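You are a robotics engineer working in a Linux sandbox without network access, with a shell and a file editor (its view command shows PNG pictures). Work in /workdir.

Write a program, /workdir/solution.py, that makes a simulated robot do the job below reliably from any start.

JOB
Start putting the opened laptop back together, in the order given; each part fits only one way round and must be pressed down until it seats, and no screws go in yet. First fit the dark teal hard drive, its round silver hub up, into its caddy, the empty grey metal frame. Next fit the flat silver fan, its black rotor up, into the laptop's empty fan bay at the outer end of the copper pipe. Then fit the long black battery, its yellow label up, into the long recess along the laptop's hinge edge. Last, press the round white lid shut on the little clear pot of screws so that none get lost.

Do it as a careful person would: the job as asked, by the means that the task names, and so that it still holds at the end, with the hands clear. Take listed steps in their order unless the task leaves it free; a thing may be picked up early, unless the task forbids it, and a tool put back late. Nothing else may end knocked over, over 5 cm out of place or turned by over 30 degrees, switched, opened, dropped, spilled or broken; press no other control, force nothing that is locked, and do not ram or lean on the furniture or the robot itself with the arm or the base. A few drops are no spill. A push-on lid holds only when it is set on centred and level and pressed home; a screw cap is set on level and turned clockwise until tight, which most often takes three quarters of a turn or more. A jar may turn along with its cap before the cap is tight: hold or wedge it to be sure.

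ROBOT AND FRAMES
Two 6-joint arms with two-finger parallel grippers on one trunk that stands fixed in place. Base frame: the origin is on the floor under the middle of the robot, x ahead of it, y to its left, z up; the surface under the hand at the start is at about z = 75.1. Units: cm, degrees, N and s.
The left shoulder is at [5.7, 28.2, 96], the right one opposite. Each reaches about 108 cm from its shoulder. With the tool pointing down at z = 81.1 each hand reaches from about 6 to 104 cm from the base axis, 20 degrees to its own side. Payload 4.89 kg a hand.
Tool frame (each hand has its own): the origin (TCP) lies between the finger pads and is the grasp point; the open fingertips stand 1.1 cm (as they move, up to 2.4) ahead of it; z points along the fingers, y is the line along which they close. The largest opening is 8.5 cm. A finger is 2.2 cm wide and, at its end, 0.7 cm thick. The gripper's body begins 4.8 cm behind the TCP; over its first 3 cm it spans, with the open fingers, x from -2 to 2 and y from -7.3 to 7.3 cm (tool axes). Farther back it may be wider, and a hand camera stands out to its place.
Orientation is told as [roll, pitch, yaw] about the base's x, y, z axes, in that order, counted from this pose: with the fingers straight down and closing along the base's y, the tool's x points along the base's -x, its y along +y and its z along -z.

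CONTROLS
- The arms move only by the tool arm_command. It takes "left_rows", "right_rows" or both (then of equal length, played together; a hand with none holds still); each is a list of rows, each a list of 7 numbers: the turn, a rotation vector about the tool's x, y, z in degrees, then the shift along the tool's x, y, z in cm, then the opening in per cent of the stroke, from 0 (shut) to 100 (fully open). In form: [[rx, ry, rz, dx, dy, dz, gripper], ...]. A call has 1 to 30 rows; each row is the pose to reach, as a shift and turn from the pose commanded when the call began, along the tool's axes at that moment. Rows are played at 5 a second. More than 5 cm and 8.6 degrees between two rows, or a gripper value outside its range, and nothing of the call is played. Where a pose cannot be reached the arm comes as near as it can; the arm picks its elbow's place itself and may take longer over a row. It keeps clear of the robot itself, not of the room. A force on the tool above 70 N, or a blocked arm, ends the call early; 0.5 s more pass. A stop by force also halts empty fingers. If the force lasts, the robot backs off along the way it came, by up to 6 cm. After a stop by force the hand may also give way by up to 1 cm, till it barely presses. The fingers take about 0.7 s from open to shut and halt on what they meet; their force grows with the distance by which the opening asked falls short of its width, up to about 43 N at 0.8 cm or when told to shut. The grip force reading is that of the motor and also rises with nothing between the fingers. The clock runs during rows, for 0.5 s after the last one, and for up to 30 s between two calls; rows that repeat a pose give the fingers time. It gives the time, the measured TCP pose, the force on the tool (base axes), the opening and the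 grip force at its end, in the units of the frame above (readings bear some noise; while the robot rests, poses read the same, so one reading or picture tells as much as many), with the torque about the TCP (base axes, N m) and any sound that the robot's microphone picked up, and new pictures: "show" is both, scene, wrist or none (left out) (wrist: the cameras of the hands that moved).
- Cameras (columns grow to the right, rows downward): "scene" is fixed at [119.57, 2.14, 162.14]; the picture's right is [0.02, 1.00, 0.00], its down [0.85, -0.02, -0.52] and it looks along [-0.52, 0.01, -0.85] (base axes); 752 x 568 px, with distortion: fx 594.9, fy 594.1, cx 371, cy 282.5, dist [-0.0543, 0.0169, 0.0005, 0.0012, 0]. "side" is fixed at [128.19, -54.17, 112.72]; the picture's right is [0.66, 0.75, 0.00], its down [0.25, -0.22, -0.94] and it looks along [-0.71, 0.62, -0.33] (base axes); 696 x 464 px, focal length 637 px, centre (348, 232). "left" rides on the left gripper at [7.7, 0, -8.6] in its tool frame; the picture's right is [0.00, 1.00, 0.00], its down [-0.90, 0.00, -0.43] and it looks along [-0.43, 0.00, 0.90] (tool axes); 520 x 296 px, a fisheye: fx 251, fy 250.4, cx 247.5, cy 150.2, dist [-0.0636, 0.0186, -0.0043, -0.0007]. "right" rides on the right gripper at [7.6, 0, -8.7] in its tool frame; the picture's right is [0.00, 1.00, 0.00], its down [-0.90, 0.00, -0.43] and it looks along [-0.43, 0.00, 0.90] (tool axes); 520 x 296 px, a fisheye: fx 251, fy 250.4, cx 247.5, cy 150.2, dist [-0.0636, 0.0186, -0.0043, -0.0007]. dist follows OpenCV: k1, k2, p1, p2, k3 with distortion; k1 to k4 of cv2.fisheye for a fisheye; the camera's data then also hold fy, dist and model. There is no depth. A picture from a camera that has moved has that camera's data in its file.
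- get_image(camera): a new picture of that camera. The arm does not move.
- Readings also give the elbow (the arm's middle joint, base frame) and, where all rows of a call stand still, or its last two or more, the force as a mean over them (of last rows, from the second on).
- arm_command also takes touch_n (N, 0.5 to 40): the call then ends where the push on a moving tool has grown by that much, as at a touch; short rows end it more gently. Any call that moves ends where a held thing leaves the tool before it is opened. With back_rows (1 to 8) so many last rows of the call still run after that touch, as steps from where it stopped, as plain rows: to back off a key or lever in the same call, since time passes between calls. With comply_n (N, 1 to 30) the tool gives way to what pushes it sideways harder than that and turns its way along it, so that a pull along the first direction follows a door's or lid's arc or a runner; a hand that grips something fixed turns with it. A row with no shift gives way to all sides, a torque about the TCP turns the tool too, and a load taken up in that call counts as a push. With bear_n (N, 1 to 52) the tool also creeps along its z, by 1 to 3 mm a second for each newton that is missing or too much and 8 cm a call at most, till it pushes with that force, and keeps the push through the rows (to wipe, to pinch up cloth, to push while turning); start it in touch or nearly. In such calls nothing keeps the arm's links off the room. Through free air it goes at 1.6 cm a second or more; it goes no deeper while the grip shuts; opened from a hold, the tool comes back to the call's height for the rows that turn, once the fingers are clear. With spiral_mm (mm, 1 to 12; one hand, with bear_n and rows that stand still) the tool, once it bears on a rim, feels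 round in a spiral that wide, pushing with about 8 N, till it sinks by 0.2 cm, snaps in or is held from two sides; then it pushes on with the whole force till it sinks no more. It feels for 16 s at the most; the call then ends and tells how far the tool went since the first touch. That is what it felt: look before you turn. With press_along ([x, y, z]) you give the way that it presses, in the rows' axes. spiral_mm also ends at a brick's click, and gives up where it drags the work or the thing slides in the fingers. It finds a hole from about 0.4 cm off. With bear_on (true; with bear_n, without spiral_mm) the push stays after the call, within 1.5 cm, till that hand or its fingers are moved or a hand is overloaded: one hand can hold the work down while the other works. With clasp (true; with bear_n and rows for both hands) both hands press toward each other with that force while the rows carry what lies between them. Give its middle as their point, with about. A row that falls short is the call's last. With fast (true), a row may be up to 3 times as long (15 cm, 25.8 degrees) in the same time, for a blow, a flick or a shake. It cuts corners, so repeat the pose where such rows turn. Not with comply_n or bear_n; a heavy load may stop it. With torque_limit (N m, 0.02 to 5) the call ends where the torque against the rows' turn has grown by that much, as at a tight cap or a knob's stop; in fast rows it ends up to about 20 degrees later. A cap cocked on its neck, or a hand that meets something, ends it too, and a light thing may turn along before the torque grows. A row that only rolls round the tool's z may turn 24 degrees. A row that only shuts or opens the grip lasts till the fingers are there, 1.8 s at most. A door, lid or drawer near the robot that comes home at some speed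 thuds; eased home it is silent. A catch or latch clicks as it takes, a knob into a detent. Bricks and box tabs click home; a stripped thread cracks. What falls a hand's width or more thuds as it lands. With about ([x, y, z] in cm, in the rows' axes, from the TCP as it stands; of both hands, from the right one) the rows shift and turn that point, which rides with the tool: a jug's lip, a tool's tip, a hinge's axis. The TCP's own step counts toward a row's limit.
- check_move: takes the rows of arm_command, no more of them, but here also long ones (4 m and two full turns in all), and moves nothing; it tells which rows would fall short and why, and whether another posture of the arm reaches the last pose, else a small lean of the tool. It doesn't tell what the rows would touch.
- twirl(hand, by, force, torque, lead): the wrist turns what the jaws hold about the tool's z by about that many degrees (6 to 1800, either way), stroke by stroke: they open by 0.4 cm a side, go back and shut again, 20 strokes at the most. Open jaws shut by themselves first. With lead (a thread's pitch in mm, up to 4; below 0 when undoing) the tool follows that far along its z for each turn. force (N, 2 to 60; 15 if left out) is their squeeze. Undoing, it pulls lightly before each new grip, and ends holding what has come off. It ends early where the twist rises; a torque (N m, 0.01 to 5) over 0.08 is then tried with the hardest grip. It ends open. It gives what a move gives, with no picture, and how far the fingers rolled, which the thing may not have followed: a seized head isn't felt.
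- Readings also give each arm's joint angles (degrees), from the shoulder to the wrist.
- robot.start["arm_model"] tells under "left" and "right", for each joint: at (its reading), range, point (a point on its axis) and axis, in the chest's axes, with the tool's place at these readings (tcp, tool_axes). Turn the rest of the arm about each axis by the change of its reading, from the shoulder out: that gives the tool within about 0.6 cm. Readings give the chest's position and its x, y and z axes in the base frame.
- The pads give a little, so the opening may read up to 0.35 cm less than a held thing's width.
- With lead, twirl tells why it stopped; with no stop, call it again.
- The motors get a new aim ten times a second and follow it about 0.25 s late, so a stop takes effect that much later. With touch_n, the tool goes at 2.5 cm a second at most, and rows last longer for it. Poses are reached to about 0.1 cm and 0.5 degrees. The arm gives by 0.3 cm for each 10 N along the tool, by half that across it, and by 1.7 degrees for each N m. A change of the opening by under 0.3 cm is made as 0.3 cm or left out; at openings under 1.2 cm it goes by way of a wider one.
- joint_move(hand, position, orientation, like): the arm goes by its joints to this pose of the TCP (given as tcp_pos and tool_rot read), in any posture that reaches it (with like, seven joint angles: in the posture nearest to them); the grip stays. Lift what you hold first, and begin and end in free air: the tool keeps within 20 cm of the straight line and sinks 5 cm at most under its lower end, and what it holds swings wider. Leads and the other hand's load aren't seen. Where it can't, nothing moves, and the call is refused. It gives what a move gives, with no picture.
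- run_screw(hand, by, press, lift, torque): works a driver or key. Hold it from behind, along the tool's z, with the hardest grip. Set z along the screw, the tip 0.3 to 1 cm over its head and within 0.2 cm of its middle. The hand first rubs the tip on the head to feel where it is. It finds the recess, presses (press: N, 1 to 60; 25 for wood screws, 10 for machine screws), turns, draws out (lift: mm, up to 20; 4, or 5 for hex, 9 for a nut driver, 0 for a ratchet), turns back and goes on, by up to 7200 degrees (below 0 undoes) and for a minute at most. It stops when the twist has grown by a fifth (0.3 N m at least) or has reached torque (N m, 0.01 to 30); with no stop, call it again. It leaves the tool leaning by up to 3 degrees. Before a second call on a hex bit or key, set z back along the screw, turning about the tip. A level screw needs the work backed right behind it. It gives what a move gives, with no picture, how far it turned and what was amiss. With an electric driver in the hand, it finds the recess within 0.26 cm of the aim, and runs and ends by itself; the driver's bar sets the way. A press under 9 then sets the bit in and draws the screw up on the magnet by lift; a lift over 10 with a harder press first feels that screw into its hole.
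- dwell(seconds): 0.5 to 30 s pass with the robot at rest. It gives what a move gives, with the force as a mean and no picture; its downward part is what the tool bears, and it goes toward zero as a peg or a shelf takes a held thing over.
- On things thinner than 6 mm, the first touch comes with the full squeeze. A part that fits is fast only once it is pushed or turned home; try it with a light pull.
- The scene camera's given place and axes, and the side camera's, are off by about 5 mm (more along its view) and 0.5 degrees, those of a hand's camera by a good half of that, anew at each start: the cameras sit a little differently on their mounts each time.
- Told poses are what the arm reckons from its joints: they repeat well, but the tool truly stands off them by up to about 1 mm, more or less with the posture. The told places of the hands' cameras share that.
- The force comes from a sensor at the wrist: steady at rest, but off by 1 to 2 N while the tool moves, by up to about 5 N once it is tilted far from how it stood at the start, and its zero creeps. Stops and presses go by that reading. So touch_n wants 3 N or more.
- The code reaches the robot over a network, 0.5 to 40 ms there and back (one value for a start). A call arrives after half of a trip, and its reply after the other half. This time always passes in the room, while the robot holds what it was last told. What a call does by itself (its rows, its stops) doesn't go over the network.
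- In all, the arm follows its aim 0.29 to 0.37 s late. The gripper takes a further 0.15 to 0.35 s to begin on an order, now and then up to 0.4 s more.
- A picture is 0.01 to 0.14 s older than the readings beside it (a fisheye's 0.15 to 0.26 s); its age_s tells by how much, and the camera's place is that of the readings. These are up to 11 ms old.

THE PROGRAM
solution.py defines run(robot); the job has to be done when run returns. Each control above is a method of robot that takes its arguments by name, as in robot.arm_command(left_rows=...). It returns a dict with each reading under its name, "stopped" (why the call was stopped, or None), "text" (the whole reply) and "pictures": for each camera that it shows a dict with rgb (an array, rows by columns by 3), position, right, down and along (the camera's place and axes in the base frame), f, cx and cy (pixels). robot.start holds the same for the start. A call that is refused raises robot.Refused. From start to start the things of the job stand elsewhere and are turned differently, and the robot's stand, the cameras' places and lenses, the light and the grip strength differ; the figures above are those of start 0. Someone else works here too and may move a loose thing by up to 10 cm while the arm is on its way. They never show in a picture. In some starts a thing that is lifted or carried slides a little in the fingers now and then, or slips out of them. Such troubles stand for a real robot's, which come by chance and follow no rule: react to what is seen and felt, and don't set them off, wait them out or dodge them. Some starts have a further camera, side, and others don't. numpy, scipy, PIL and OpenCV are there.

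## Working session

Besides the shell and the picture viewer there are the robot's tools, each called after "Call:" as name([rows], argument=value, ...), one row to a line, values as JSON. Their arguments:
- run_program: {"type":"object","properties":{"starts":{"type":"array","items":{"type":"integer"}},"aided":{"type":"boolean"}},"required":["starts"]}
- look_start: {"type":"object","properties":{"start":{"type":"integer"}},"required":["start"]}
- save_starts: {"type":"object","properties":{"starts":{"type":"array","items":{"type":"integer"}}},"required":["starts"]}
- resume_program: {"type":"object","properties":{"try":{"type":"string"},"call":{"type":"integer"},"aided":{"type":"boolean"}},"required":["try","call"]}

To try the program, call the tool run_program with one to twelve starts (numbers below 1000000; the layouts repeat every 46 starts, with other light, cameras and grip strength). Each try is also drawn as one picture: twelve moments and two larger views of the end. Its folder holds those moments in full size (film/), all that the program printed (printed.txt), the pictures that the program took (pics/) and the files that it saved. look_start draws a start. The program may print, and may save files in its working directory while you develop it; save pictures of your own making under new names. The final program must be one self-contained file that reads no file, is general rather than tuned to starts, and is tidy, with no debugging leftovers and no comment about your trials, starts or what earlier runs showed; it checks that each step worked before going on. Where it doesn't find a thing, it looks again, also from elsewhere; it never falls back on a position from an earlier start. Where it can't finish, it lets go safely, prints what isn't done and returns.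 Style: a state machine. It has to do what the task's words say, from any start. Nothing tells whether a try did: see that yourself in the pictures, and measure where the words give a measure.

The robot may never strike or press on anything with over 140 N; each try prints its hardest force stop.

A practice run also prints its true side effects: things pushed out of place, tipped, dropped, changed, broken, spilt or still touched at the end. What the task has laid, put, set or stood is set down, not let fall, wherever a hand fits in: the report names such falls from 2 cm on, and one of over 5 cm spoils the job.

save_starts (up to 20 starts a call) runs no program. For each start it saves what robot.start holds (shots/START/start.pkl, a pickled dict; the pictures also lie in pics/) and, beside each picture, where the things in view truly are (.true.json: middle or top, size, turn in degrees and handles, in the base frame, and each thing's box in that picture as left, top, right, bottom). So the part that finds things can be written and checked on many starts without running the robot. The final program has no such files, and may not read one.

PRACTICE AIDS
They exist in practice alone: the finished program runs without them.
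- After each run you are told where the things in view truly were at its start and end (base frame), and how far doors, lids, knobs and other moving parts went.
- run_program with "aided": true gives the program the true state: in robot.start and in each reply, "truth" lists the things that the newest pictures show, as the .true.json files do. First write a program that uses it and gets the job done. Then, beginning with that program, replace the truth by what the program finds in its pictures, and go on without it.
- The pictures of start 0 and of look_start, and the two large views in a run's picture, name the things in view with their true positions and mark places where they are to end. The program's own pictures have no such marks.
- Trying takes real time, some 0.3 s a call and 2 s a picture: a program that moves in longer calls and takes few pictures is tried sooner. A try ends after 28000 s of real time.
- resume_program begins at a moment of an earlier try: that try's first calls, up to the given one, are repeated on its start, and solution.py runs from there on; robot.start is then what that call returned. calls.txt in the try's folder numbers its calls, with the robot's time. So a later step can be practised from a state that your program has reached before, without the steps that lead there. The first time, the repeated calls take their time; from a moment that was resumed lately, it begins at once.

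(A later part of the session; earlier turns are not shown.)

```bash
cd /workdir && cat src/c_models.py src/d_see.py
```

```text
# Each drawing has its origin on the thing's underside; the laptop's is on the table under it.
DRIVE = Drawing("hard drive", 0.7, [
    (DARK, None, box(-5, 5, -3.5, 3.5)),
    (GOLD, None, box(-5, -4.55, -2.05, 2.25)),
    (TEAL, None, [(-4.52, -3.3), (1.24, -3.31), (2.19, -2.4), (2.2, 2.82), (1.59, 3.31), (-4.52, 3.3)]),
    (PALE, 0.67, disc(-0.4, 0, 1.12)), (GOLD, None, disc(-0.4, 0, 0.97)), (PALE, None, disc(-0.4, 0, 0.45)),
    *[(STEEL, 0.7, disc(x, y, 0.31)) for x in (-3.6, 4.06) for y in (-3.085, 3.085)],
    (PALE, 0.69, box(-2.54, -1.97, -2.33, -1.28)), (PALE, 0.6, box(2.8, 3.61, 1.17, 2.02)),
    *[(PALE, 0.6, disc(x, y, 0.19)) for x, y in ((2.61, 0.49), (4.21, 0.99), (3.61, -2.01))]])

CADDY = Drawing("caddy", 0.5, [
    (DARK, None, box(-5, 4.8, -3.55, 3.55)),
    (CLOTH, 0.06, box(-4.2, 3.61, -2.78, 2.8)),
    (GREY, None, box(4.1, 4.8, -3.55, 3.55)),
    (STEEL, 0.47, box(4.75, 4.86, -3.5, 3.5)),
    (STEEL, 0.52, box(4.8, 5.8, 2.49, 3.16)), (STEEL, 0.52, box(4.8, 5.8, -3.14, -2.45)),
    (STEEL, 0.49, disc(5.85, 2.82, 0.33)), (STEEL, 0.49, disc(5.85, -2.82, 0.33)),
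    (STEEL, 0.86, box(-6.05, 4.9, 3.56, 3.66)), (STEEL, 0.86, box(-6.05, 4.9, -3.63, -3.53)),
    (STEEL, 0.87, disc(-6.02, 3.32, 0.31)), (STEEL, 0.87, disc(-6.02, -3.25, 0.31)),
    *[(DARK, None, disc(x, y, 0.12)) for x, y in ((5.85, 2.82), (5.85, -2.82), (-6.02, 3.32), (-6.02, -3.25))]],
    pitch=0.25)

FAN = Drawing("fan", 0.7, [
    (PALE, 0.71, [(-3.47, -3.1), (0.44, -3.0), (1.61, -2.72), (2.32, -2.26), (2.86, -1.63), (3.17, -0.84),
                  (3.35, 0.23), (3.19, 1.29), (2.79, 2.36), (2.16, 3.19), (1.32, 3.8), (0.61, 4.04),
                  (-0.71, 4.21), (-3.49, 4.06)]),
    (WHITE, None, box(-3.6, -2.65, -0.4, 3.2)),
    (BLACK, 0.68, disc(-0.02, -0.02, 1.99)), (DARK, None, disc(0, 0, 1.15))])

BATTERY = Drawing("battery", 1.0, [
    (DARK, None, [(-14.35, -1.15), (-5.2, -1.15), (-5.2, -1.7), (14.35, -1.55), (14.35, 1.7), (-14.35, 1.7)]),
    (YELLOW, 0.98, box(-5.14, 4.84, -1.63, -0.43)), (WHITE, 0.98, box(4.84, 9.59, -1.63, -0.43))])

POT = Drawing("pot", 1.65, [(STEEL, 1.65, disc(0, 0, 1.66)), (CLOTH, 1.65, disc(0, 0, 1.56))], pitch=0.15, round_=True)

LID = Drawing("lid", 0.7, [(WHITE, 0.68, disc(0, 0, 1.86))], pitch=0.15, round_=True)

LAPTOP = Drawing("laptop", 1.4, [
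    (DARK, None, box(-17.45, 17.45, -12.3, 12.2)),
    (PALE, None, box(-16.7, 17, -3.8, 8.65)), (PALE, None, box(-15, -3.6, -11.6, -3.7)),
    (BLUE, None, box(-3, 17.3, -12, 1)),
    (DARK, 1.04, box(-12.57, -5.64, -10.52, -4.99)), (DARK, 1.03, box(-14.34, -13.33, -10.91, -7.74)),
    (DARK, None, box(-2, 0.4, 6.1, 8.3)), (DARK, None, box(2.7, 6.6, 6.15, 8.3)), (DARK, None, box(6, 8.2, 1.2, 3)),
    (DARK, 1.1, box(9.8, 13.65, 8.59, 9.6)),
    (WHITE, 1.55, box(-1.54, 0.41, 6.86, 7.73)),
    (GREEN, None, box(3.65, 5.85, 1, 3.9)), (WHITE, 1.66, box(3.65, 5.85, 1.6, 3.25)),
    (STEEL, 1.43, [(14.01, 9.25), (17.1, 9.36), (17.06, 11.39), (15.42, 11.38), (15.3, 10.52), (14.06, 10.41)]),
    (DARK, 1.46, disc(14.52, 9.92, 0.19)), (DARK, 1.46, disc(16.18, 9.93, 0.19)),
    (GREY, 1.47, [(-17.52, 9.83), (-14.38, 9.76), (-14.45, 10.36), (-15.83, 10.41), (-15.88, 11.28), (-17.52, 11.22)]),
    (STEEL, None, box(15.9, 16.9, 1.2, 8.3)),
    (COPPER, None, [(5.75, -3.25), (11.14, -3.19), (12.77, -2.8), (14.14, -2.13), (15.18, -1.11), (15.73, 0.03),
                    (15.95, 1.24), (15.9, 4.78), (14.95, 4.78), (14.95, 0.6), (14.2, -0.9), (13.28, -1.63),
                    (11.98, -2.17), (10.56, -2.37), (5.73, -2.59)]),
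    (DARK, 2.03, box(14.88, 15.91, 1.42, 1.99)), (WHITE, 2.05, box(14.95, 15.9, 4.76, 8.43)),
    (YELLOW, 1.85, box(16.06, 17.41, 0.36, 1.06)),
    *[(WHITE, 1.7, disc(x, y, 0.29)) for x, y in ((10.54, -0.22), (11.24, -0.23), (11.93, -0.49), (11.84, -1.25))],
    (WHITE, 1.56, box(9.62, 10.2, 0, 1.03)),
    (GREEN, None, box(4.3, 11.2, -7.65, -5)), (WHITE, 1.66, box(5.19, 10.52, -6.86, -5.75)),
    (WHITE, 1.56, box(13.77, 15.38, -5.1, -4.37)), (WHITE, 1.73, box(15.86, 17.37, -4.67, -3.07)),
    (WHITE, 1.74, box(15.38, 17.41, -8.56, -7.35)), (WHITE, None, box(1.89, 3.15, -11.35, -10)),
    *[(DARK, 1.05, disc(x, y, 0.14)) for x, y in ((-11.07, 7.93), (-7.4, 7.93), (-7.42, 4.93), (-10.32, 2.93),
                                                 (-6.3, 2.97), (-11.02, 0.97), (-6.98, 1.0), (-15.37, 3.0))],
    (GREY, 1.02, box(-5.37, -3.8, 5.65, 6.29)), (GREY, 1.02, box(-5.37, -3.81, -0.06, 0.59))], pitch=0.25)

# ------------------------------------------------------------------ seeing

LYING = (5.0, 5.0, 0.0, 0.0, 0.0, 30.0)      # how far a pose may differ from the guess: shifts, turns
LOOSE = (2.0, 2.0, 0.4, 5.0, 5.0, 20.0)
HELD = (2.0, 2.0, 0.02, 0.0, 0.0, 20.0)
SLID = (2.0, 2.0, 0.3, 0.0, 8.0, 20.0)
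KNOWN = (0.1, 0.1, 0.0, 0.0, 0.0, 0.1)
MOUNT_PLAY = (0.4, 0.4, 0.4, 0.4, 0.4, 0.4)
GOOD_FIT = 0.4
SURE_FIT = 0.7


class View:
    """A picture with its camera. A hand camera's view also knows the hand, which hides things."""

    def __init__(self, picture, mount=None, tool=None, opening=None):
        self.data, self.tool, self.opening = picture, tool, opening
        self.rgb = np.asarray(picture["rgb"], np.float32)
        axes = np.array([picture[name] for name in ("right", "down", "along")], float).T
        self.told = Pose(picture["position"], Rotation.from_matrix(axes).as_matrix())
        self.camera = self.told if mount is None else self.told.nudged(mount)
        self.screens = []

    def project(self, points, camera=None):
        x, y, z = np.moveaxis((camera or self.camera).inverse()(points), -1, 0)
        k = self.data.get("dist")
        if self.data.get("model") == "fisheye":
            radius = np.hypot(x, y) + 1e-9
            angle = np.minimum(np.arctan2(radius, z), 1.35)
            scale = angle * np.polyval([k[3], k[2], k[1], k[0], 1], angle ** 2) / radius
            x, y = x * scale, y * scale
        else:
            x, y = np.clip(x / np.maximum(z, 1e-3), -1.5, 1.5), np.clip(y / np.maximum(z, 1e-3), -1.5, 1.5)
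            if k is not None:
                r2 = x * x + y * y
                gain = np.polyval([k[4], k[1], k[0], 1], r2)
                x, y = (x * gain + 2 * k[2] * x * y + k[3] * (r2 + 2 * x * x),
                        y * gain + 2 * k[3] * x * y + k[2] * (r2 + 2 * y * y))
        return np.stack([self.data["f"] * x + self.data["cx"],
                         self.data.get("fy", self.data["f"]) * y + self.data["cy"]], -1)

    def shows(self, points):
        """Which points lie in the picture and are hidden neither by the hand nor by a screen."""
        pixels = self.project(points)
        shown = ((pixels > 3) & (pixels < np.array(self.rgb.shape[1::-1]) - 4)).all(-1)
        if self.tool is not None:
            shown &= np.linalg.norm(pixels - [self.data["cx"], self.data["cy"]], axis=-1) < 215
            eye, ends = (self.tool.inverse()(p) for p in (self.camera.p, points))
            for x in (1.3, 0.0, -1.3):
                share = (eye[0] - x) / np.maximum(eye[0] - ends[..., 0], 1e-3)
                _, y, z = np.moveaxis(eye + (ends - eye) * share[..., None], -1, 0)
                behind = tip_reach(self.opening) + 0.25 - z
                beside = np.abs(y) - self.opening / 2
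                finger = (beside > -0.2 - 1.2 * np.maximum(behind - 3.5, 0)) & (beside < 1.2 + 0.9 * behind)
                shown &= ~((share < 1.03) & (behind > 0) & (finger | (z < -3.6)))
        for drawing, pose in self.screens:
            eye, ends = (pose.inverse()(p) for p in (self.camera.p, points))
            for z in (0.0, drawing.top):
                share = (eye[2] - z) / np.maximum(eye[2] - ends[..., 2], 1e-3)
                spot = (eye + (ends - eye) * share[..., None])[..., :2]
                inside = (np.linalg.norm(spot, axis=-1) < drawing.high[0] + 0.1 if drawing.round else
                          ((spot > drawing.low - 0.05) & (spot < drawing.high + 0.05)).all(-1))
                shown &= ~(inside & (share < 1.0))
        return shown

    @cached_property
    def cloth(self):
        """1 where the picture shows the tablecloth, which is reddish and has little blue."""
        red, green, blue = np.moveaxis(np.log(cv2.GaussianBlur(self.rgb, (0, 0), 2.0) + 4.0), -1, 0)
        redness = red - green
        brown = redness > np.percentile(redness, 75)
        return ((redness > 0.2 * np.median(redness[brown])) & (blue < np.median(blue[brown]) + 0.75)).astype(np.float32)

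    def from_above(self, area, z, grain):
        """The picture laid flat on a plane, rows along y; its known part; the first cell's place."""
        xs, ys = (np.arange(low, high, grain) for low, high in area)
        points = np.dstack(np.meshgrid(xs, ys) + (np.full((len(ys), len(xs)), z),))
        blur = 0.4 * grain * self.data["f"] / (1.2 * (self.camera.p[2] - z))
        return (sample(cv2.GaussianBlur(self.rgb, (0, 0), blur), self.project(points)),
                self.shows(points), points[0, 0])


def tones(rgb):
    """Brightness and two colour differences, in which light and colour cast are mere offsets."""
    r, g, b = np.moveaxis(np.log(rgb + 12.0), -1, 0)
    return np.dstack([(r + g + b) / 3, 2.5 * (r - g), 1.5 * (g - b)]).astype(np.float32)


def likeness_of_pattern(drawing, rgb, known, grain):
    """For each cell of a flat picture: how well the drawing matches there, and at which yaw."""
    image = tones(rgb)
    image = (image - np.median(image[known], 0)) * known[..., None]
    energy = (image ** 2).sum(2)
    best, best_yaw = np.zeros(known.shape, np.float32), np.zeros(known.shape)

    def summed(layer, kernel):
        return cv2.filter2D(layer, -1, kernel, borderType=cv2.BORDER_CONSTANT)

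    for yaw in np.arange(-180, 180, 5 if drawing is BATTERY else 7.5):
        colours, weight = drawing.template(yaw, grain)
        weight /= weight.sum()
        pattern = tones(colours)
        pattern -= np.tensordot(weight, pattern, 2)
        spread = np.sum(weight[..., None] * pattern ** 2)
        match = sum(summed(image[..., c], weight * pattern[..., c]) for c in range(3))
        variance = summed(energy, weight) - (summed(image, weight) ** 2).sum(2)
        likeness = match / np.sqrt(spread * (np.maximum(variance, 0) + 0.1 * spread))
        best_yaw[likeness > best] = yaw
        best = np.maximum(best, likeness)
    return best, best_yaw


def likeness_of_circle(drawing, rgb, known, grain):
    """The same for the lid, a pale disc, and for the pot, of which only the pale rim shows."""
    blue = np.log(rgb[..., 2] + 12.0)
    blue[~known] = np.median(blue[known])
    size, votes = blue.shape[::-1], np.zeros(blue.shape, np.float32)

    def at(radius, angle):
        shift = np.c_[np.eye(2), -along(angle)[:2] * radius / grain]
        return cv2.warpAffine(blue, shift, size, borderMode=cv2.BORDER_REPLICATE)

    angles = np.arange(0, 360, 15)
    for angle in angles:
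        if drawing is POT:
            contrast = (at(1.61, angle) - np.maximum(at(1.3, angle), at(1.92, angle))) / 0.2
        else:
            inner = at(1.6, angle)
            contrast = (inner - at(2.1, angle) - 2 * np.abs(inner - at(0.7, angle))) / 0.4
        votes += np.clip(contrast, -0.3, 1)
    return votes / len(angles), np.zeros(blue.shape)


def search(drawing, view, area, z, count=3):
    """The likeliest poses of a thing that lies at height z, with their likeness."""
    size = np.max(drawing.high - drawing.low)
    grain = 0.1 if drawing.round else float(np.clip(size / 40, 0.2, 0.35 if drawing is BATTERY else 0.6))
    area = [(low - size / 2, high + size / 2) for low, high in area]
    rgb, known, corner = view.from_above(area, z + drawing.top, grain)
    if known.sum() < 50:
        return []
    best, yaws = (likeness_of_circle if drawing.round else likeness_of_pattern)(drawing, rgb, known, grain)
    for axis, (low, high) in enumerate(TABLE_AREA):
        places = corner[axis] + np.arange(best.shape[1 - axis]) * grain
        best *= np.expand_dims((places > low) & (places < high), axis)
    found = []
    for _ in range(count):
        _, likeness, _, (column, row) = cv2.minMaxLoc(best)
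        if likeness < 0.3:
            break
        found.append((likeness, Pose.flat(corner[0] + column * grain, corner[1] + row * grain, z, yaws[row, column])))
        cv2.circle(best, (column, row), int(max(2.0, size / 4) / grain), 0, -1)
    return found


def match_edges(drawing, pose, view, reach):
    """For each edge point in view: where the picture shows it, within reach pixels across the edge.

    Gives the points, their places and normals in the picture, and how alike they look.
    """
    shown = view.shows(pose(drawing.points))
    if drawing is LID:      # on the camera's side its wall may look just like its top
        shown &= np.sum((pose.inverse()(view.camera.p) - drawing.points) * drawing.normals, 1) < 0.5
    points, normals = drawing.points[shown], drawing.normals[shown]
    if len(points) == 0:
        return points, np.zeros((0, 2)), np.zeros((0, 2)), np.zeros(0)
    at = view.project(pose(points))
    across, tangent = ((view.project(pose(points + 0.01 * d)) - at) / 0.01 for d in (normals, np.cross(UP, normals)))
    tangent /= np.linalg.norm(tangent, axis=1, keepdims=True) + 1e-9
    normal = tangent[:, ::-1] * [1, -1]
    scale = np.sum(across * normal, 1)
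    normal *= np.sign(scale)[:, None]
    steps = np.arange(-24, 25) / 6 / np.maximum(np.abs(scale), 1.0)[:, None]
    expected = drawing.colours(points[:, None, :2] + steps[..., None] * normals[:, None, :2])
    expected = gaussian_filter1d(expected, 5.0, axis=1, order=1, mode="nearest")[:, 9:40:3] * 6
    offsets = np.arange(-2 * reach - 8, 2 * reach + 9) / 2
    line = at[:, None] + offsets[:, None] * normal[:, None]
    seen = sum(sample(view.rgb, line + side * tangent[:, None]) for side in (-1, 0, 1)) / 3
    seen = gaussian_filter1d(seen, 0.8, axis=1, order=1, mode="nearest")[:, 2:-2] * 2
    windows = np.lib.stride_tricks.sliding_window_view(seen, expected.shape[1], axis=1)
    wanted = np.sum(expected ** 2, (1, 2))[:, None] + 1e-6
    overlap = np.einsum("nsck,nkc->ns", windows, expected)
    likeness = overlap / np.sqrt(wanted * (np.sum(windows ** 2, (2, 3)) + 0.02 * wanted + 6))
    nearness = 1 - 0.3 * np.linspace(-1, 1, likeness.shape[1]) ** 2
    merit = np.maximum(likeness, 0) ** 2 * np.minimum(overlap / wanted, 0.6) * nearness
    peak = (overlap[:, 1:-1] >= overlap[:, :-2]) & (overlap[:, 1:-1] >= overlap[:, 2:])
    rows, k = np.arange(len(at)), np.argmax(merit[:, 1:-1] * peak, 1) + 1
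    before, top, after = (overlap[rows, k + d] for d in (-1, 0, 1))
    fraction = np.clip(0.5 * (after - before) / np.maximum(2 * top - before - after, 1e-6), -1, 1)
    shift = (k + fraction - 2 * reach - 1) / 2
    return points, at + shift[:, None] * normal, normal, likeness[rows, k] * peak[rows, k - 1]


@dataclass
class Sighting:
    pose: Pose
    fit: float                  # the share of the edges in view that lie where the drawing has them
    shown: float                # the share of the drawing's edges that were in view
    mount: np.ndarray = None


def fit_drawing(drawing, guess, views, play=LYING, reaches=(12, 6, 3, 2), mount=None):
    """Fit a pose to the edges in the views; with a mount given, fit the camera's mount as well."""
    play = np.r_[play, MOUNT_PLAY if mount is not None else np.zeros(6)]
    play[5] *= not drawing.round
    free = np.flatnonzero(play)
    state = np.r_[np.zeros(6), np.zeros(6) if mount is None else mount]

    def misfit(state):
        pose = guess.nudged(state[:6])
        cameras = [view.camera if mount is None else view.told.nudged(state[6:]) for view in views]
        return np.concatenate([np.sum((view.project(pose(points), camera) - at) * normal, 1)
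                               for view, camera, (points, at, normal, _) in zip(views, cameras, matches)])

    for reach in reaches:
        if mount is not None:
            for view in views:
                view.camera = view.told.nudged(state[6:])
        matches = [match_edges(drawing, guess.nudged(state[:6]), view, reach) for view in views]
        likeness = np.concatenate([match[3] for match in matches])
        if len(likeness) < 12:
            return Sighting(guess, 0.0, 0.0, mount)
        errors = misfit(state)
        slopes = np.array([misfit(state + 0.01 * np.eye(12)[k]) - errors for k in free]).T / 0.01
        step = np.zeros(len(free))
        for width in np.geomspace(reach / 2, max(reach / 8, 0.4), 8):
            weights = np.clip((likeness - 0.4) / 0.5, 0, 1) ** 2 / (1 + ((errors + slopes @ step) / width) ** 2) ** 2
            step = -np.linalg.solve((slopes.T * weights) @ slopes + np.diag(play[free] ** -2.0),
                                    (slopes.T * weights) @ errors + state[free] / play[free] ** 2)
        state[free] += step
    agreeing = (np.abs(misfit(state)) < 0.8) & (likeness > 0.6)
    return Sighting(guess.nudged(state[:6]), float(agreeing.mean()), len(agreeing) / len(drawing.points), state[6:])


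def recognise(drawing, view, guesses, loose):
    """The best sighting of a thing near the guesses, or None. A loose thing may lie on top of another."""
    area = [(centre - 11.0, centre + 11.0) for centre in guesses[0].p[:2]]
    found = [pose for height in ((0.0, 1.5) if loose else (0.0,))
             for _, pose in search(drawing, view, area, TABLE_Z + height, 2)]
    sightings = []
    for pose in guesses + found:
        if loose:
            sighting = fit_drawing(drawing, pose, [view], LOOSE, (12, 8, 5, 3, 2))
            pose = sighting.pose
        if not loose or pose.p[2] < TABLE_Z + 0.4:
            flat = fit_drawing(drawing, pose.levelled().at_height(TABLE_Z), [view])
            sighting = sighting if loose and sighting.fit > flat.fit + 0.08 else flat
        sightings.append(sighting)
    best = max(sightings, key=lambda sighting: sighting.fit * min(sighting.shown, 0.5))
    return best if best.fit > (GOOD_FIT if drawing is CADDY else SURE_FIT) and best.shown > 0.2 else None


class Floorplan:
    """How far each place on the table is from the things that lie there, but for one of them."""
    GRAIN = 0.25

    def __init__(self, views, poses, but):
        xs, ys = (np.arange(low, high, self.GRAIN) for low, high in TABLE_AREA)
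        points = np.dstack(np.meshgrid(xs, ys) + (np.full((len(ys), len(xs)), TABLE_Z),))
        self.corner = points[0, 0, :2]
        taken = np.zeros(points.shape[:2], np.uint8)
        for view in views:
            taken |= view.shows(points) & (sample(view.cloth, view.project(points)) < 0.5)
        own = [self.cells(poses[but](but.rim)).round().astype(np.int32)]
        cv2.fillPoly(taken, own, 0)
        cv2.polylines(taken, own, True, 0, 6)
        taken = cv2.morphologyEx(taken, cv2.MORPH_OPEN, np.ones((3, 3), np.uint8))
        for drawing, pose in poses.items():
            if drawing is not but:
                cv2.fillPoly(taken, [self.cells(pose(drawing.rim)).round().astype(np.int32)], 1)
        self.room = (cv2.distanceTransform(1 - taken, cv2.DIST_L2, 5)
                     - cv2.distanceTransform(taken, cv2.DIST_L2, 5)) * self.GRAIN

    def cells(self, points):
        return (points[:, :2] - self.corner) / self.GRAIN

    def clearance(self, points):
        return float(sample(self.room, self.cells(points)).min())


def tip_reach(opening):
    """How far the fingertips stand ahead of the TCP: they swing forward as the hand shuts."""
    return float(np.interp(opening, [0, 1.7, 3.0, 3.7, 4.7, 5.9, 7.0, 7.8, 8.5],
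                           [2.36, 2.41, 2.32, 2.24, 2.10, 1.89, 1.61, 1.33, 1.07]))
```

```bash
cd /workdir && cat src/e_arm.py dev/dbg2.py
```

```text
# ------------------------------------------------------------------ the hands

STROKE = 8.5
CAMERA_PLACE = np.array([-7.65, 0.0, 8.65])
TRAVEL_Z = TABLE_Z + 7.0
TOUCH = 3.5
OUT_OF_REACH = "out of reach"


def hand_pose(place, yaw, lean=0.0):
    """A hand that looks along yaw; with a lean above zero its fingers point that way too."""
    return Pose(place, turn(UP * yaw) @ turn([0.0, -lean, 0.0]))


def tips_at(spot, yaw, lean, opening):
    """The hand's pose with its fingertips either side of a spot, their lowest edge at its height."""
    pose = hand_pose(spot, yaw, lean)
    return pose.raised(1.1 * slant(lean)).moved(pose.R[:, 2] * tip_reach(opening))


class Stuck(Exception):
    """The job cannot be finished."""


class Ear:
    """Follows the sounds: a part snaps as it seats, and pops as it comes out again."""

    def __init__(self):
        self.snapped = False        # the part in hand has seated
        self.loosened = False       # a part of an earlier step has come out

    def listen(self, reply):
        for line in re.findall(r"^heard.*", reply["text"], re.MULTILINE):
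            for sound in re.findall(r"snap|click|pop", line):
                self.loosened |= sound == "pop" and not self.snapped
                self.snapped = sound != "pop"


class Hand:
    """An arm with its gripper and camera.

    Its poses are those of the tool frame stood upright: z runs up the fingers to the wrist,
    y is the line along which they close, and the camera looks along x.
    """

    def __init__(self, robot, side, ear):
        self.robot, self.side, self.ear = robot, side, ear
        self.sign = 1 if side == "left" else -1
        self.base = np.array([6.0, 42.0 * self.sign, 96.0])
        self.mount = None
        self.read(robot.start)
        self.aim, self.order = self.pose, self.opening

    def read(self, reply):
        angles = Rotation.from_euler("xyz", reply[self.side + "_tool_rot"], degrees=True)
        self.pose = Pose(reply[self.side + "_tcp_pos"], angles.as_matrix())
        self.force = np.array(reply[self.side + "_wrist_force"], float)
        self.opening = reply[self.side + "_grip_width"]

    def tips_over(self, frame):
        """The height of the fingertips' lowest edge in a frame."""
        pose = frame.inverse() @ self.pose
        return pose([0, 0, -tip_reach(self.opening)])[2] - 1.1 * abs(pose.R[2, 0])

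    def posture(self, pose):
        """The arm's heading, how far it has to stretch and the angle of its last joint."""
        wrist = pose.p + 24.2 * pose.R[:, 2] - self.base
        offset = np.arcsin(min(1.0, 13.4 / np.hypot(*wrist[:2])))
        heading = np.degrees(np.arctan2(wrist[1], wrist[0]) + self.sign * offset)
        across = along(heading + 90)
        link = np.cross(across, pose.R[:, 2])
        link /= np.linalg.norm(link)
        joint = wrist - 10.0 * link
        roll = np.degrees(np.arctan2(np.cross(link, pose.R[:, 0]) @ pose.R[:, 2], link @ pose.R[:, 0]))
        return heading, float(np.linalg.norm(joint - across * (joint @ across))), float(roll)

    def spare(self, pose):
        """How much reach is left at a pose; below zero the arm cannot get there."""
        _, stretch, roll = self.posture(pose)
        return min(stretch - 20.0, 80.6 - stretch, (171.0 - abs(roll)) / 4)

    def viewpoint(self, spot, height=16.0, swing=0.0):
        """The most upright pose in reach from which the camera looks at a spot on the table, or None."""
        yaw = self.posture(hand_pose(spot, 0.0))[0] + swing
        for lean in (0.0, 10.0, 20.0, 30.0):
            eye = np.r_[spot[:2], TABLE_Z + height] - along(yaw) * height * np.tan(np.radians(lean + 16))
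            pose = hand_pose(eye, yaw, lean) @ Pose.flat(*-CAMERA_PLACE)
            if self.spare(pose) > 1.0:
                return pose
        return None

    def path(self, goal, step):
        """Poses from the present aim to the goal; the wrist turns the way that its range allows."""
        ends = []
        for pose in (self.aim, goal):
            heading = self.posture(pose)[0]
            lean = Rotation.from_matrix(pose.R @ turn(UP * -pose.yaw)).as_rotvec(degrees=True)
            ends.append(np.r_[pose.p, heading + wrap(pose.yaw - heading), lean])
        change = ends[1] - ends[0]
        count = int(np.ceil(max(1, np.linalg.norm(change[:3]) / step, np.linalg.norm(change[3:]) / min(8, 3 * step))))
        ways = (ends[0] + change * k / count for k in range(1, count + 1))
        return [Pose(way[:3], turn(way[4:]) @ turn(UP * way[3])) for way in ways]

    def play(self, poses, **options):
        """Go through the poses; gives why the arm stopped early, or None."""
        for first in range(0, len(poses), 20):
            batch = poses[first:first + 20]
            steps = [self.aim.inverse() @ pose for pose in batch]
            rows = [np.r_[FLIP @ Rotation.from_matrix(step.R).as_rotvec(degrees=True), FLIP @ step.p,
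                          np.clip(100 * self.order / STROKE, 0, 100)].tolist() for step in steps]
            reply = self.robot.arm_command(**{self.side + "_rows": rows}, **options)
            self.read(reply)
            self.ear.listen(reply)
            self.aim = batch[-1]
            astray = np.linalg.norm(self.pose.p - self.aim.p) > 1.0 + 0.06 * np.linalg.norm(self.force)
            short = OUT_OF_REACH in reply["text"] or (astray and not reply["stopped"])
            if short or reply["stopped"]:
                self.aim = self.pose
                return OUT_OF_REACH if short else reply["stopped"]
        return None

    def move(self, goal, step=3.0, rest=0, **options):
        poses = self.path(goal, step)
        return self.play(poses + poses[-1:] * rest, **options)

    def fly(self, goal):
        """Take the empty hand up, across and down to a pose, and let it come to rest."""
        self.rise(TRAVEL_Z - self.aim.p[2], step=3.0)
        for pose, step, rest in ((goal.at_height(max(TRAVEL_Z, goal.p[2])), 3.0, 0), (goal, 2.0, 2)):
            for _ in range(4):
                if self.move(pose, step, rest) != OUT_OF_REACH:
                    break
            if np.linalg.norm(self.pose.p - pose.p) > 1.5:
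                raise Stuck(f"the {self.side} arm cannot get where it has to")

    def steer(self, goal, step=1.0, **options):
        """A short move through free air that allows for how far the arm stands off its aim."""
        return self.move(goal @ self.pose.inverse() @ self.aim, step, **options)

    def settle(self, goal):
        for _ in range(3):
            self.steer(goal, rest=2)
            miss = goal.inverse() @ self.pose
            if np.linalg.norm(miss.p) < 0.05 and abs(miss.yaw) < 0.2:
                break

    def feel_down(self, goal, stage=3.0):
        """Sink straight to a pose, in stages of that depth; tells whether something was touched."""
        depth = self.pose.p[2] - goal.p[2]
        heights = np.linspace(depth, 0.0, max(1, int(np.ceil(depth / stage))) + 1)[1:]
        return any(self.steer(goal.raised(height), 0.12, touch_n=TOUCH) for height in heights)

    def push(self, force):
        """Bear down on what is touched until it snaps or the force is reached, then ease off."""
        unloaded, top = self.force[2], self.pose.p[2]
        while self.force[2] - unloaded < force and top - self.aim.p[2] < 3.0:
            home = self.ear.snapped
            if self.move(self.aim.raised(-0.2), step=0.1) or home:
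                break
        self.move(self.aim.at_height(max(self.aim.p[2], self.pose.p[2] - 0.15)), step=0.3, rest=1)

    def tug(self):
        """Pull lightly at what is held and come back; gives the force that this took."""
        unloaded = self.force[2]
        self.move(self.aim.raised(0.3), step=0.1, rest=2)
        pull = unloaded - self.force[2]
        self.move(self.aim.raised(-0.3), step=0.1, rest=1)
        return pull

    def rise(self, height, step=1.0):
        goal = self.aim.raised(height)
        if height > 0.3 and self.move(goal, step):
            self.move(goal, step)

    def open_to(self, width):
        self.order = float(np.clip(width, 0.0, STROKE))
        self.play([self.aim] * 6)

    def park(self):
        self.order = STROKE
        self.fly(hand_pose([42.0, 50.0 * self.sign, 100.0], 0.0))

    def look(self):
        reply = self.robot.get_image(camera=self.side)
        self.ear.listen(reply)
        return View(reply["pictures"][self.side], self.mount, self.pose @ Pose([0, 0, 0], FLIP), self.opening)

    def look_from(self, pose):
        self.order = STROKE
        self.fly(pose)
        return self.look()


# ---- debugging hooks
import pickle, time, traceback
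import builtins
TRACE=open('trace.txt','w'); SUM=[]
def print(*a,**k):
    builtins.print(*a,**k,file=TRACE); TRACE.flush()
    if a and str(a[0]).startswith(('Stopped','Setback','Not done','Traceback')): builtins.print(*a)
LOG=[]; TRUE={}; CLOCK=[0.0]; CALLS=[0]
def P(p): return 'None' if p is None else '(%.2f %.2f %.2f | %.2f t%.1f)'%(*p.p,p.yaw,p.tilt)
def SS(s): return 'None' if s is None else '%s fit %.2f shown %.2f'%(P(s.pose),s.fit,s.shown)
def dump(): pickle.dump(LOG,open('log.pkl','wb'))
class Spy:
    def __init__(s,robot): s.r=robot; s.start=robot.start; s.Refused=robot.Refused
    def __getattr__(s,n):
        f=getattr(s.r,n)
        def g(**k):
            r=f(**k); CALLS[0]+=1; CLOCK[0]=r.get('time',CLOCK[0]); s.last=r
            for t in r.get('truth',[]) or []: TRUE[t['name']]=t
            extra=[l[:160] for l in r.get('text','').split('\n') if l.startswith('heard')]
            if r.get('stopped') and 'by as much as' not in r['stopped']: extra.append('STOP '+r['stopped'][:100])
            extra+=[l[:200] for l in r.get('text','').split('\n') if 'out of reach' in l]
            if any('out of reach' in e for e in extra): SUM.append('SHORT')
            if any('pop' in e for e in extra): SUM.append('pop')
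            if extra: print('      >> t%.0f'%CLOCK[0],*extra)
            return r
        return g
_vinit=View.__init__
def _vi(self,picture,mount=None,tool=None,opening=None):
    _vinit(self,picture,mount,tool,opening); self.number=len(LOG)
    pose=None if tool is None else tool@Pose([0,0,0],FLIP)
    LOG.append(dict(pic=dict(picture,rgb=cv2.imencode('.png',np.asarray(picture['rgb']))[1].tobytes()),mount=mount,pose=pose and (pose.p,pose.R),w=opening,side='',truth=dict(TRUE),fits=[],time=CLOCK[0]))
View.__init__=_vi
_fit=fit_drawing; QUIET=[0]
def _note(d,s,views,g):
    for v in views: LOG[v.number]['fits'].append((d.name,s.pose.p,s.pose.R,s.fit,s.shown,[(x.name,p.p,p.R) for x,p in v.screens],g.p,g.R))
def fit_drawing(d,g,views,*a,**k):
    s=_fit(d,g,views,*a,**k)
    if not QUIET[0]:
        _note(d,s,views,g); print('     v%d %s %s moved %.2f'%(views[0].number,d.name,SS(s),apart(s.pose,g)),np.round(s.mount,2) if k.get('mount') is not None else '')
    else: QUIET.append(round(s.fit,2))
    return s
_rec=recognise
def recognise(d,v,g,loose):
    QUIET[:]=[1]; s=_rec(d,v,g,loose); all_=QUIET[1:]; QUIET[:]=[0]
    print('     v%d REC %s %s'%(v.number,d.name,SS(s)),all_)
    g=g[0]
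    if s: _note(d,s,[v],g)
    else: LOG[v.number]['miss']=(d.name,g.p,g.R)
    return s
_lah=Job.look_at_held
def _l(self):
    QUIET[:]=[1]; v=_lah(self); all_=QUIET[1:]; QUIET[:]=[0]; d=self.step.part
    print('     v%d HELD %s'%(v.number,P(self.held)),all_); _note(d,Sighting(self.poses[d],max(all_),1),[v],self.poses[d]); return v
Job.look_at_held=_l
def _wrap(name):
    f=getattr(Job,name)
    def g(self):
        print('t%.0f c%d %s %s [%s]'%(CLOCK[0],CALLS[0],name.upper(),self.step.part.name,self.hand.side),end=' ')
        if name=='judge': print('miss',P(self.seated().inverse()@self.poses[self.step.part]),'snapped',self.ear.snapped,end='')
        if name=='pick': print(self.grip.hand.side,'hold',self.step.holds.index(self.grip.hold),self.grip.yaw,self.grip.lean,'spare %.1f %.1f'%(self.grip.spare(self.poses[self.step.part]),self.grip.spare(self.seated())),'aside',P(self.aside),end='')
        if name in('lower','let_go','carry','put_aside'): print('held',P(self.held),'w',self.hand.opening,end='')
        if name=='let_go' and self.held is not None: print(' miss',P(self.seated().inverse()@self.hand.pose@self.held),end='')
        print(); JOB[:]=[self]
        if self.step.part.name!=LAST[0]: LAST[0]=self.step.part.name; SUM.append(LAST[0])
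        if name not in('judge','plan','survey'): SUM.append(dict(find='f',slide='SLIDE',pick='p'+(str(self.step.holds.index(self.grip.hold) or '') if name=='pick' else ''),carry='c',lower='l',put_aside='ASIDE',let_go='g' if name!='let_go' or self.hand.opening>self.grip.hold.width-.35 else 'SLIP' if self.held is not None else 'shut',press='P')[name])
        return f(self)
    g.__name__=name; setattr(Job,name,g)
JOB=[]; LAST=['']
for _n in 'survey find judge plan slide pick carry lower put_aside let_go press'.split(): _wrap(_n)
_fd=Hand.feel_down
def _f(self,goal,*a,**k):
    t=_fd(self,goal,*a,**k); print('     feel',t,'off goal',P(goal.inverse()@self.pose),'tip %.2f'%(self.tips_over(Pose.flat(0,0,TABLE_Z))),'F',self.force,'w',self.opening); return t
Hand.feel_down=_f
_pu=Hand.push
def _p(self,force):
    z=self.pose.p[2]; Fs=[]; rd=self.read
    def r(reply): rd(reply); Fs.append(round(self.force[2]))
    self.read=r; _pu(self,force); del self.read; print('     push',Fs,'sank %.2f'%(z-self.pose.p[2]),self.ear.snapped)
Hand.push=_p
_run=run
def run(robot):
    try: _run(Spy(robot))
    except Exception: traceback.print_exc(); print(traceback.format_exc())
    finally: print('END t%.0f'%CLOCK[0]); builtins.print(' '.join(SUM)); dump()
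```

```bash
cd /workdir && sed -n 1,330p src/f_job.py
```

```text
# ------------------------------------------------------------------ the steps

@dataclass(frozen=True)
class Hold:
    """Where the fingertips take a part, in its frame."""
    spot: tuple
    width: float
    yaw: float = 0.0        # a hold that is turned does not fit into the holder
    offset: float = 0.0     # the open fingers come down so far off centre, and rake the part over as they shut


@dataclass(eq=False)
class Step:
    words: str
    part: Drawing
    holder: Drawing
    seat: Pose              # the seated part, in the holder's frame
    entry: tuple            # the shift from the seat at which the part goes in most freely
    nudge: tuple            # the size of a correction along and across the fingers
    landing: float          # the height over the table that the fingertips pass when the part has entered
    carry: float            # the height of its underside over the table on the way
    holds: tuple            # the first is the best; the others serve where a finger finds no room
    squeeze: float          # how far under its width the fingers are told to shut
    release: float          # the opening that lets it go inside the holder
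    span: float             # the opening at which both fingertips stand on its top
    slack: tuple            # how far off its seat (along, across, up) it can still be rubbed and pressed home
    force: float            # the hardest push that it gets


STEPS = (
    Step("fit the hard drive into its caddy", DRIVE, CADDY, Pose.flat(-0.55, 0.01, 0.06),
         entry=(0.13, 0.0), nudge=(0.12, 0.07), landing=0.9, carry=2.2,
         holds=tuple(Hold((x, 0.0, 0.3), 7.0) for x in (0.0, -2.0, 2.0)),
         squeeze=1.0, release=7.7, span=3.5, slack=(3.0, 0.6, 1.0), force=20.0),
    Step("fit the fan into its bay", FAN, LAPTOP, Pose.flat(11.24, 5.78, 1.05, 180.0),
         entry=(0.05, 0.07), nudge=(0.1, 0.1), landing=1.5, carry=2.9,
         holds=(Hold((-0.8, 0.55, 0.12), 7.24), Hold((-2.2, 0.55, 0.12), 7.24, offset=-0.35),
                Hold((-0.07, 0.25, 0.12), 6.85, yaw=90.0), Hold((-0.8, 0.55, 0.12), 7.24, offset=0.35)),
         squeeze=0.7, release=7.8, span=4.4, slack=(0.5, 0.5, 1.0), force=16.0),
    Step("fit the battery into its recess", BATTERY, LAPTOP, Pose.flat(-0.63, 10.65, 1.12),
         entry=(0.05, 0.03), nudge=(0.15, 0.1), landing=2.3, carry=2.9,
         holds=tuple(Hold((x, 0.0, 0.08), 3.28) for x in (0.0, -3.2, 3.0, 6.0)),
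         squeeze=0.55, release=3.75, span=0.5, slack=(1.5, 0.6, 1.0), force=33.0),
    Step("press the lid shut on the pot of screws", LID, POT, Pose.flat(0.0, 0.0, 1.5),
         entry=(0.0, 0.0), nudge=(0.13, 0.1), landing=1.98, carry=2.8,
         holds=(Hold((0.0, 0.0, 0.1), 3.7),),
         squeeze=1.0, release=5.0, span=1.2, slack=(0.3, 0.3, 0.35), force=48.0))

# How the lid leans on the pot when it has slid off the rim.
LEANING = Pose([1.7, 0.0, 1.24], turn([0.0, 43.0, 0.0]))

# Where a part that has met an edge is lowered next: nudges along and across the fingers, and a turn.
NUDGES = ((0, 0, 0), (1, 0, 0), (-1, 0, 0), (0, 1, 0), (0, -1, 0), (1, 1, 0.5), (1, -1, -0.5),
          (-1, 1, -0.5), (-1, -1, 0.5), (2, 0, 0), (-2, 0, 0), (0, 2, 0), (0, -2, 0))


@dataclass
class Grip:
    """A way to take a part: a hand, a hold, the hand's yaw on that hold and its lean."""
    hand: Hand
    hold: Hold
    yaw: float
    lean: float

    @cached_property
    def grasp(self):
        """The hand's pose in the part's frame."""
        hold = self.hold
        return tips_at(hold.spot, hold.yaw + self.yaw, self.lean, hold.width).moved([0.0, hold.offset, 0.0])

    @property
    def footing(self):
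        """What tells where the fingers come down."""
        return self.hold, self.yaw % 180

    def spare(self, part):
        return self.hand.spare((part @ self.grasp).raised(2.0))

    def room(self, part, floorplan):
        """How much bare table there is round the open fingers."""
        hold = self.hold
        fingers = [(x, side * (hold.width / 2 + y), 0) for x, y, side in product((-1.1, 0, 1.1), (0.8, 1.4), (-1, 1))]
        return floorplan.clearance((part @ Pose.flat(*hold.spot, hold.yaw + self.yaw))(fingers))


class Slipped(Exception):
    """The part has left the fingers."""


# ------------------------------------------------------------------ the state machine

class Job:
    """Each state is a method that gives the next state."""
    LIMITS = {"find": 40, "slide": 10, "pick": 25, "carry": 25, "lower": 40}        # visits within one step

    def __init__(self, robot):
        self.robot, self.ear = robot, Ear()
        self.hands = [Hand(robot, side, self.ear) for side in ("left", "right")]
        self.hand = self.hands[0]
        self.todo, self.finished = list(STEPS), []
        self.reviews = self.setbacks = 0
        self.poses, self.views = {}, {}
        self.tries, self.failures = Counter(), Counter()
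        self.grip = self.held = self.home = self.aside = self.sliding = None

    @property
    def step(self):
        return self.todo[0]

    def run(self):
        state = self.survey
        while state is not None:
            name = state.__name__
            self.tries[name] += 1
            try:
                if self.tries[name] > self.LIMITS.get(name, np.inf):
                    raise Stuck(f"too many tries to {name} the {self.step.part.name}")
                state = state()
            except Slipped:
                state = self.let_go
            except (Stuck, self.robot.Refused) as trouble:
                print("Setback:", trouble)
                state = self.recover

    # -------------------------------------------------------------- states

    def survey(self):
        """Get a rough place for each thing, and a close one for the laptop."""
        view = next(self.overviews())
        for drawing in (LAPTOP, DRIVE, CADDY, FAN, BATTERY, LID, POT):
            for _, pose in search(drawing, view, TABLE_AREA, TABLE_Z, 1):
                self.poses[drawing] = pose
        self.locate(LAPTOP)
        return self.find

    def find(self):
        """Look closely at the part and at its holder."""
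        step = self.step
        self.views = {}
        self.locate(step.part)
        part, view = self.poses[step.part], self.views[step.part]
        view.screens = [(step.part, part)]
        if self.ear.snapped and abs(part.p[2] - TABLE_Z - step.seat.p[2]) < 0.5 and (
                step.holder is POT or apart(self.under(), self.poses[step.holder]) > 1.0):
            self.poses[step.holder] = self.under()
        covered = step.holder is not CADDY and step.holder in self.poses and apart(part, self.seated()) < 2.0
        if not (covered and (step.holder is POT or self.confirm(step.holder, view))):
            self.locate(step.holder)
        return self.judge

    def judge(self):
        """Tell from where the part lies whether it is seated, wants pressing or has to be picked up."""
        step = self.step
        miss = self.seated().inverse() @ self.poses[step.part]
        in_place = all(np.abs(miss.p) < 0.45) and abs(miss.yaw) < 6.0
        if self.ear.loosened:
            return self.review
        if in_place and self.ear.snapped and step.part is FAN and not self.tries["press"]:
            return self.press       # its catch is weak, so it gets a last light press
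        if in_place and (self.ear.snapped or (step in self.finished and self.tries["press"])):
            self.finished.append(self.todo.pop(0))
            return self.next_step
        self.ear.snapped = False
        off = np.abs(miss.p) + [0, slant(miss.yaw / 2) * 2 * step.part.high[0], 0]
        if all(off < step.slack) and self.tries["press"] < (6 if step.part is DRIVE else 2):
            return self.press
        return self.plan

    def plan(self):
        """Choose a grip that serves from the table to the seat, or the move that leads to one."""
        step, part, seated = self.step, self.poses[self.step.part], self.seated()
        floorplan = Floorplan(self.views.values(), self.poses, step.part)
        fitting = [grip for grip in self.grips() if grip.spare(seated) > 0]
        taking = [grip for grip in self.grips(self.failures["pick"] > 0) if grip.spare(part) > 0]
        roomy = [grip for grip in taking if part.p[2] > TABLE_Z or grip.room(part, floorplan) > 0]
        if not fitting or not taking or (not roomy and self.tries["slide"] < 2):
            drawing = step.part if fitting else step.holder
            shift = self.shortest_slide(drawing)
            if shift is not None:
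                self.sliding = drawing, shift
                return self.slide
            if not fitting or not taking:
                raise Stuck(f"the {drawing.name} cannot be brought into reach")
        if self.failures["pick"] >= max(2, len(step.holds)):
            # It is hemmed in: on the holder it goes toward its seat, beside the holder away from it.
            way = np.degrees(np.arctan2(*(seated.p - part.p)[1::-1])) + 180 * (part.p[2] <= TABLE_Z)
            self.sliding = step.part, 1.5 * along(way + (0, 70, -70, 140, -140)[self.tries["slide"] % 5])
            return self.slide

        def cost(grip):
            grasp = part @ grip.grasp
            crowding = sum(max(0.0, 1.0 - grip.room(pose, floorplan)) for pose in (part, seated))
            strain = sum(max(0.0, 2.0 - grip.spare(pose)) for pose in (part, seated) if grip.spare(pose) > 0)
            return (abs(grip.lean) / 5 + strain + (grip.hand is not self.hand) + abs(grip.hand.posture(grasp)[2]) / 200
                    + (3 * crowding + 30 * grasp.R[2, 0]) * step.part.round     # the camera stays on the high side
                    + 5 * step.holds.index(grip.hold) + 30 * self.failures[grip.footing])

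        taking = sorted(roomy or taking, key=cost)
        taking = [grip for grip in taking if grip.hold is taking[0].hold]
        direct = [grip for grip in taking if grip.spare(seated) > 0 and not grip.hold.yaw]
        self.grip, self.aside = (direct[0], None) if direct else self.relay(taking, fitting)
        return self.pick

    def slide(self):
        """Draw a thing over the cloth with the fingertips, into reach or clear of its neighbours."""
        drawing, shift = self.sliding
        pose = self.poses[drawing]
        self.failures.clear()
        if drawing is CADDY:        # the fingers stand inside the frame and push on a rail
            spot, opening, yaws, travel = pose.p, 4.0, (90, -90), shift * (1 + 2.4 / np.linalg.norm(shift))
        else:
            spot, opening, yaws, travel = pose([0, 0, drawing.top]), self.step.span, (0, 90, 180, -90), shift
            if drawing is BATTERY:
                opening, yaws = 8.0, (90, -90)
        hand, start = self.fingertip_pose(spot, opening, [pose.yaw + yaw for yaw in yaws], travel)
        self.use(hand)
        hand.order = opening
        hand.fly(start.raised(1.5))
        if self.confirm(drawing, hand.look(), may_hide=True) and hand.feel_down(start.raised(-0.5)):
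            hand.move(hand.aim.raised(0.25 if drawing is CADDY else -0.25), step=0.1)
            hand.move(hand.aim.moved(travel), step=0.3, rest=1, touch_n=15)
            self.poses[drawing] = pose.moved(shift)
        hand.rise(2.5)
        return self.find

    def pick(self):
        """Take the part with the chosen grip and lift it a little."""
        step, grip, hold, hand = self.step, self.grip, self.grip.hold, self.grip.hand
        self.use(hand)
        hand.order = min(hold.width + 1.1, STROKE - 0.35)
        hand.fly(self.poses[step.part] @ grip.grasp.raised(2.0))
        if not self.confirm(step.part, hand.look()):
            return self.find

        # The open fingers feel for the ground beside the part; they reach lower as they shut.
        part = self.poses[step.part]
        hand.steer(part @ grip.grasp.raised(0.8))
        touched = hand.feel_down(part @ grip.grasp.raised(tip_reach(hand.opening) - tip_reach(hold.width) - 0.5))
        ground = hand.tips_over(part) if touched else 0.0
        if ground < (0.55 if hold.offset else 0.4):
            hand.settle(part @ grip.grasp.raised(min(ground, max(0.15, ground - hold.spot[2]))))
            if not (self.confirm(step.part, hand.look())
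                    and apart(self.poses[step.part] @ grip.grasp, part @ grip.grasp) < 0.4):
                hand.rise(2.0)
                return self.find
            hand.open_to(hold.width - step.squeeze)
        if abs(hand.opening - hold.width) > 0.3:
            self.failures.update(("pick", grip.footing))
            return self.let_go

        self.failures = Counter(lower=self.failures["lower"])
        self.home = self.home or part.levelled().at_height(TABLE_Z)
        raked = Pose.flat(0.0, hold.offset, np.clip(ground, -0.15, 0.15))
        self.held = hand.pose.inverse() @ self.poses[step.part] @ raked
        self.look_at_held()
        if apart(self.poses[step.part], self.seated()) < 0.4 and hand.tug() > 5.5:
            self.ear.snapped = self.ear.loosened = True     # it is fast, so the last pop was another part's
            return self.let_go
        self.haul(self.poses[step.part].levelled().at_height(max(TABLE_Z + step.carry, part.p[2] + 1.0)), step=1.0)
        self.tries["press"] = 0
        return self.carry if self.aside is None else self.put_aside

    def carry(self):
        """Bring the part near its seat and measure both.

        A small holder shows behind the part when that is held a little past it. The laptop's
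        seats are come to from its middle, away from the table's edge.
        """
        self.look_at_held()
        hover = self.entry().at_height(TABLE_Z + self.step.carry)
        way = along((hover @ self.held.inverse()).yaw)
        if self.step.holder is LAPTOP:
            way = (self.poses[LAPTOP].p - hover.p) * [1, 1, 0] / apart(self.poses[LAPTOP], hover)
        peeks = [hover.moved(way * distance) for distance in (5.0, 3.5, 2.0, 1.0, 0.0)]
        peeks = [peek for peek in peeks if self.hand.spare(peek @ self.held.inverse()) > -0.4]
        if peeks:
            self.haul(peeks[0])
            if self.confirm(self.step.holder, self.look_at_held(), KNOWN):
                return self.lower
        return self.put_aside

    def lower(self):
        """Feel the part down into its holder and push it home; where it meets an edge, try a little aside."""
        step, hand = self.step, self.hand
        self.haul(self.entry().at_height(TABLE_Z + step.carry), step=0.6)
        if not self.confirm(step.holder, self.look_at_held(), KNOWN, may_hide=True):
            return self.carry
        x, y, yaw = NUDGES[self.failures["lower"] % len(NUDGES)]
        goal = self.entry() @ self.held.inverse()
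        goal = Pose(goal.p + turn(UP * goal.yaw) @ [x * step.nudge[0], y * step.nudge[1], 0], turn(UP * yaw) @ goal.R)
        if step.holder is CADDY:
            goal = self.square_caddy(goal)
        else:
            hand.settle(goal.at_height(hand.pose.p[2] - 0.3))
        touched = hand.feel_down(goal.raised(-0.35), stage=0.35)
        self.check_hold()
        if touched and hand.tips_over(Pose.flat(0, 0, TABLE_Z)) < step.landing:
            # The fingers land on the caddy's rails before the drive is down; a loosened part has its turn first.
            if step.holder is not CADDY and not self.ear.loosened:
                hand.push(step.force)
            return self.let_go
        self.failures["lower"] += 1
        self.haul((hand.pose @ self.held).at_height(TABLE_Z + step.carry), step=0.5)
        return self.lower if touched and self.failures["lower"] % len(NUDGES) else self.put_aside

    def put_aside(self):
        """Set the part down at the chosen place, or else where it came from."""
        place = self.aside or self.home
        self.haul(place.raised(self.step.carry))
        if self.hand.feel_down((place @ self.held.inverse()).raised(-0.6)):
            self.hand.push(4.0)
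        return self.let_go

    def let_go(self):
        """Open the fingers and rise clear."""
        if self.held is not None:
            self.poses[self.step.part] = self.hand.pose @ self.held
        self.held = None
        self.hand.open_to(self.step.release)
        self.hand.rise(2.5)
        return self.find

    def press(self):
        """Set the fingertips on the part, rub it toward its seat and press it home."""
        step, part, seated = self.step, self.poses[self.step.part], self.seated()
        travel = (seated.p - part.p) * [1, 1, 0] * (apart(part, seated) > 0.12 and step.part is not LID)
        hand, start = self.fingertip_pose(part([0, 0, step.part.top]), step.span,
                                          [part.yaw + yaw for yaw in (0, 90, 180, -90)], travel)
```

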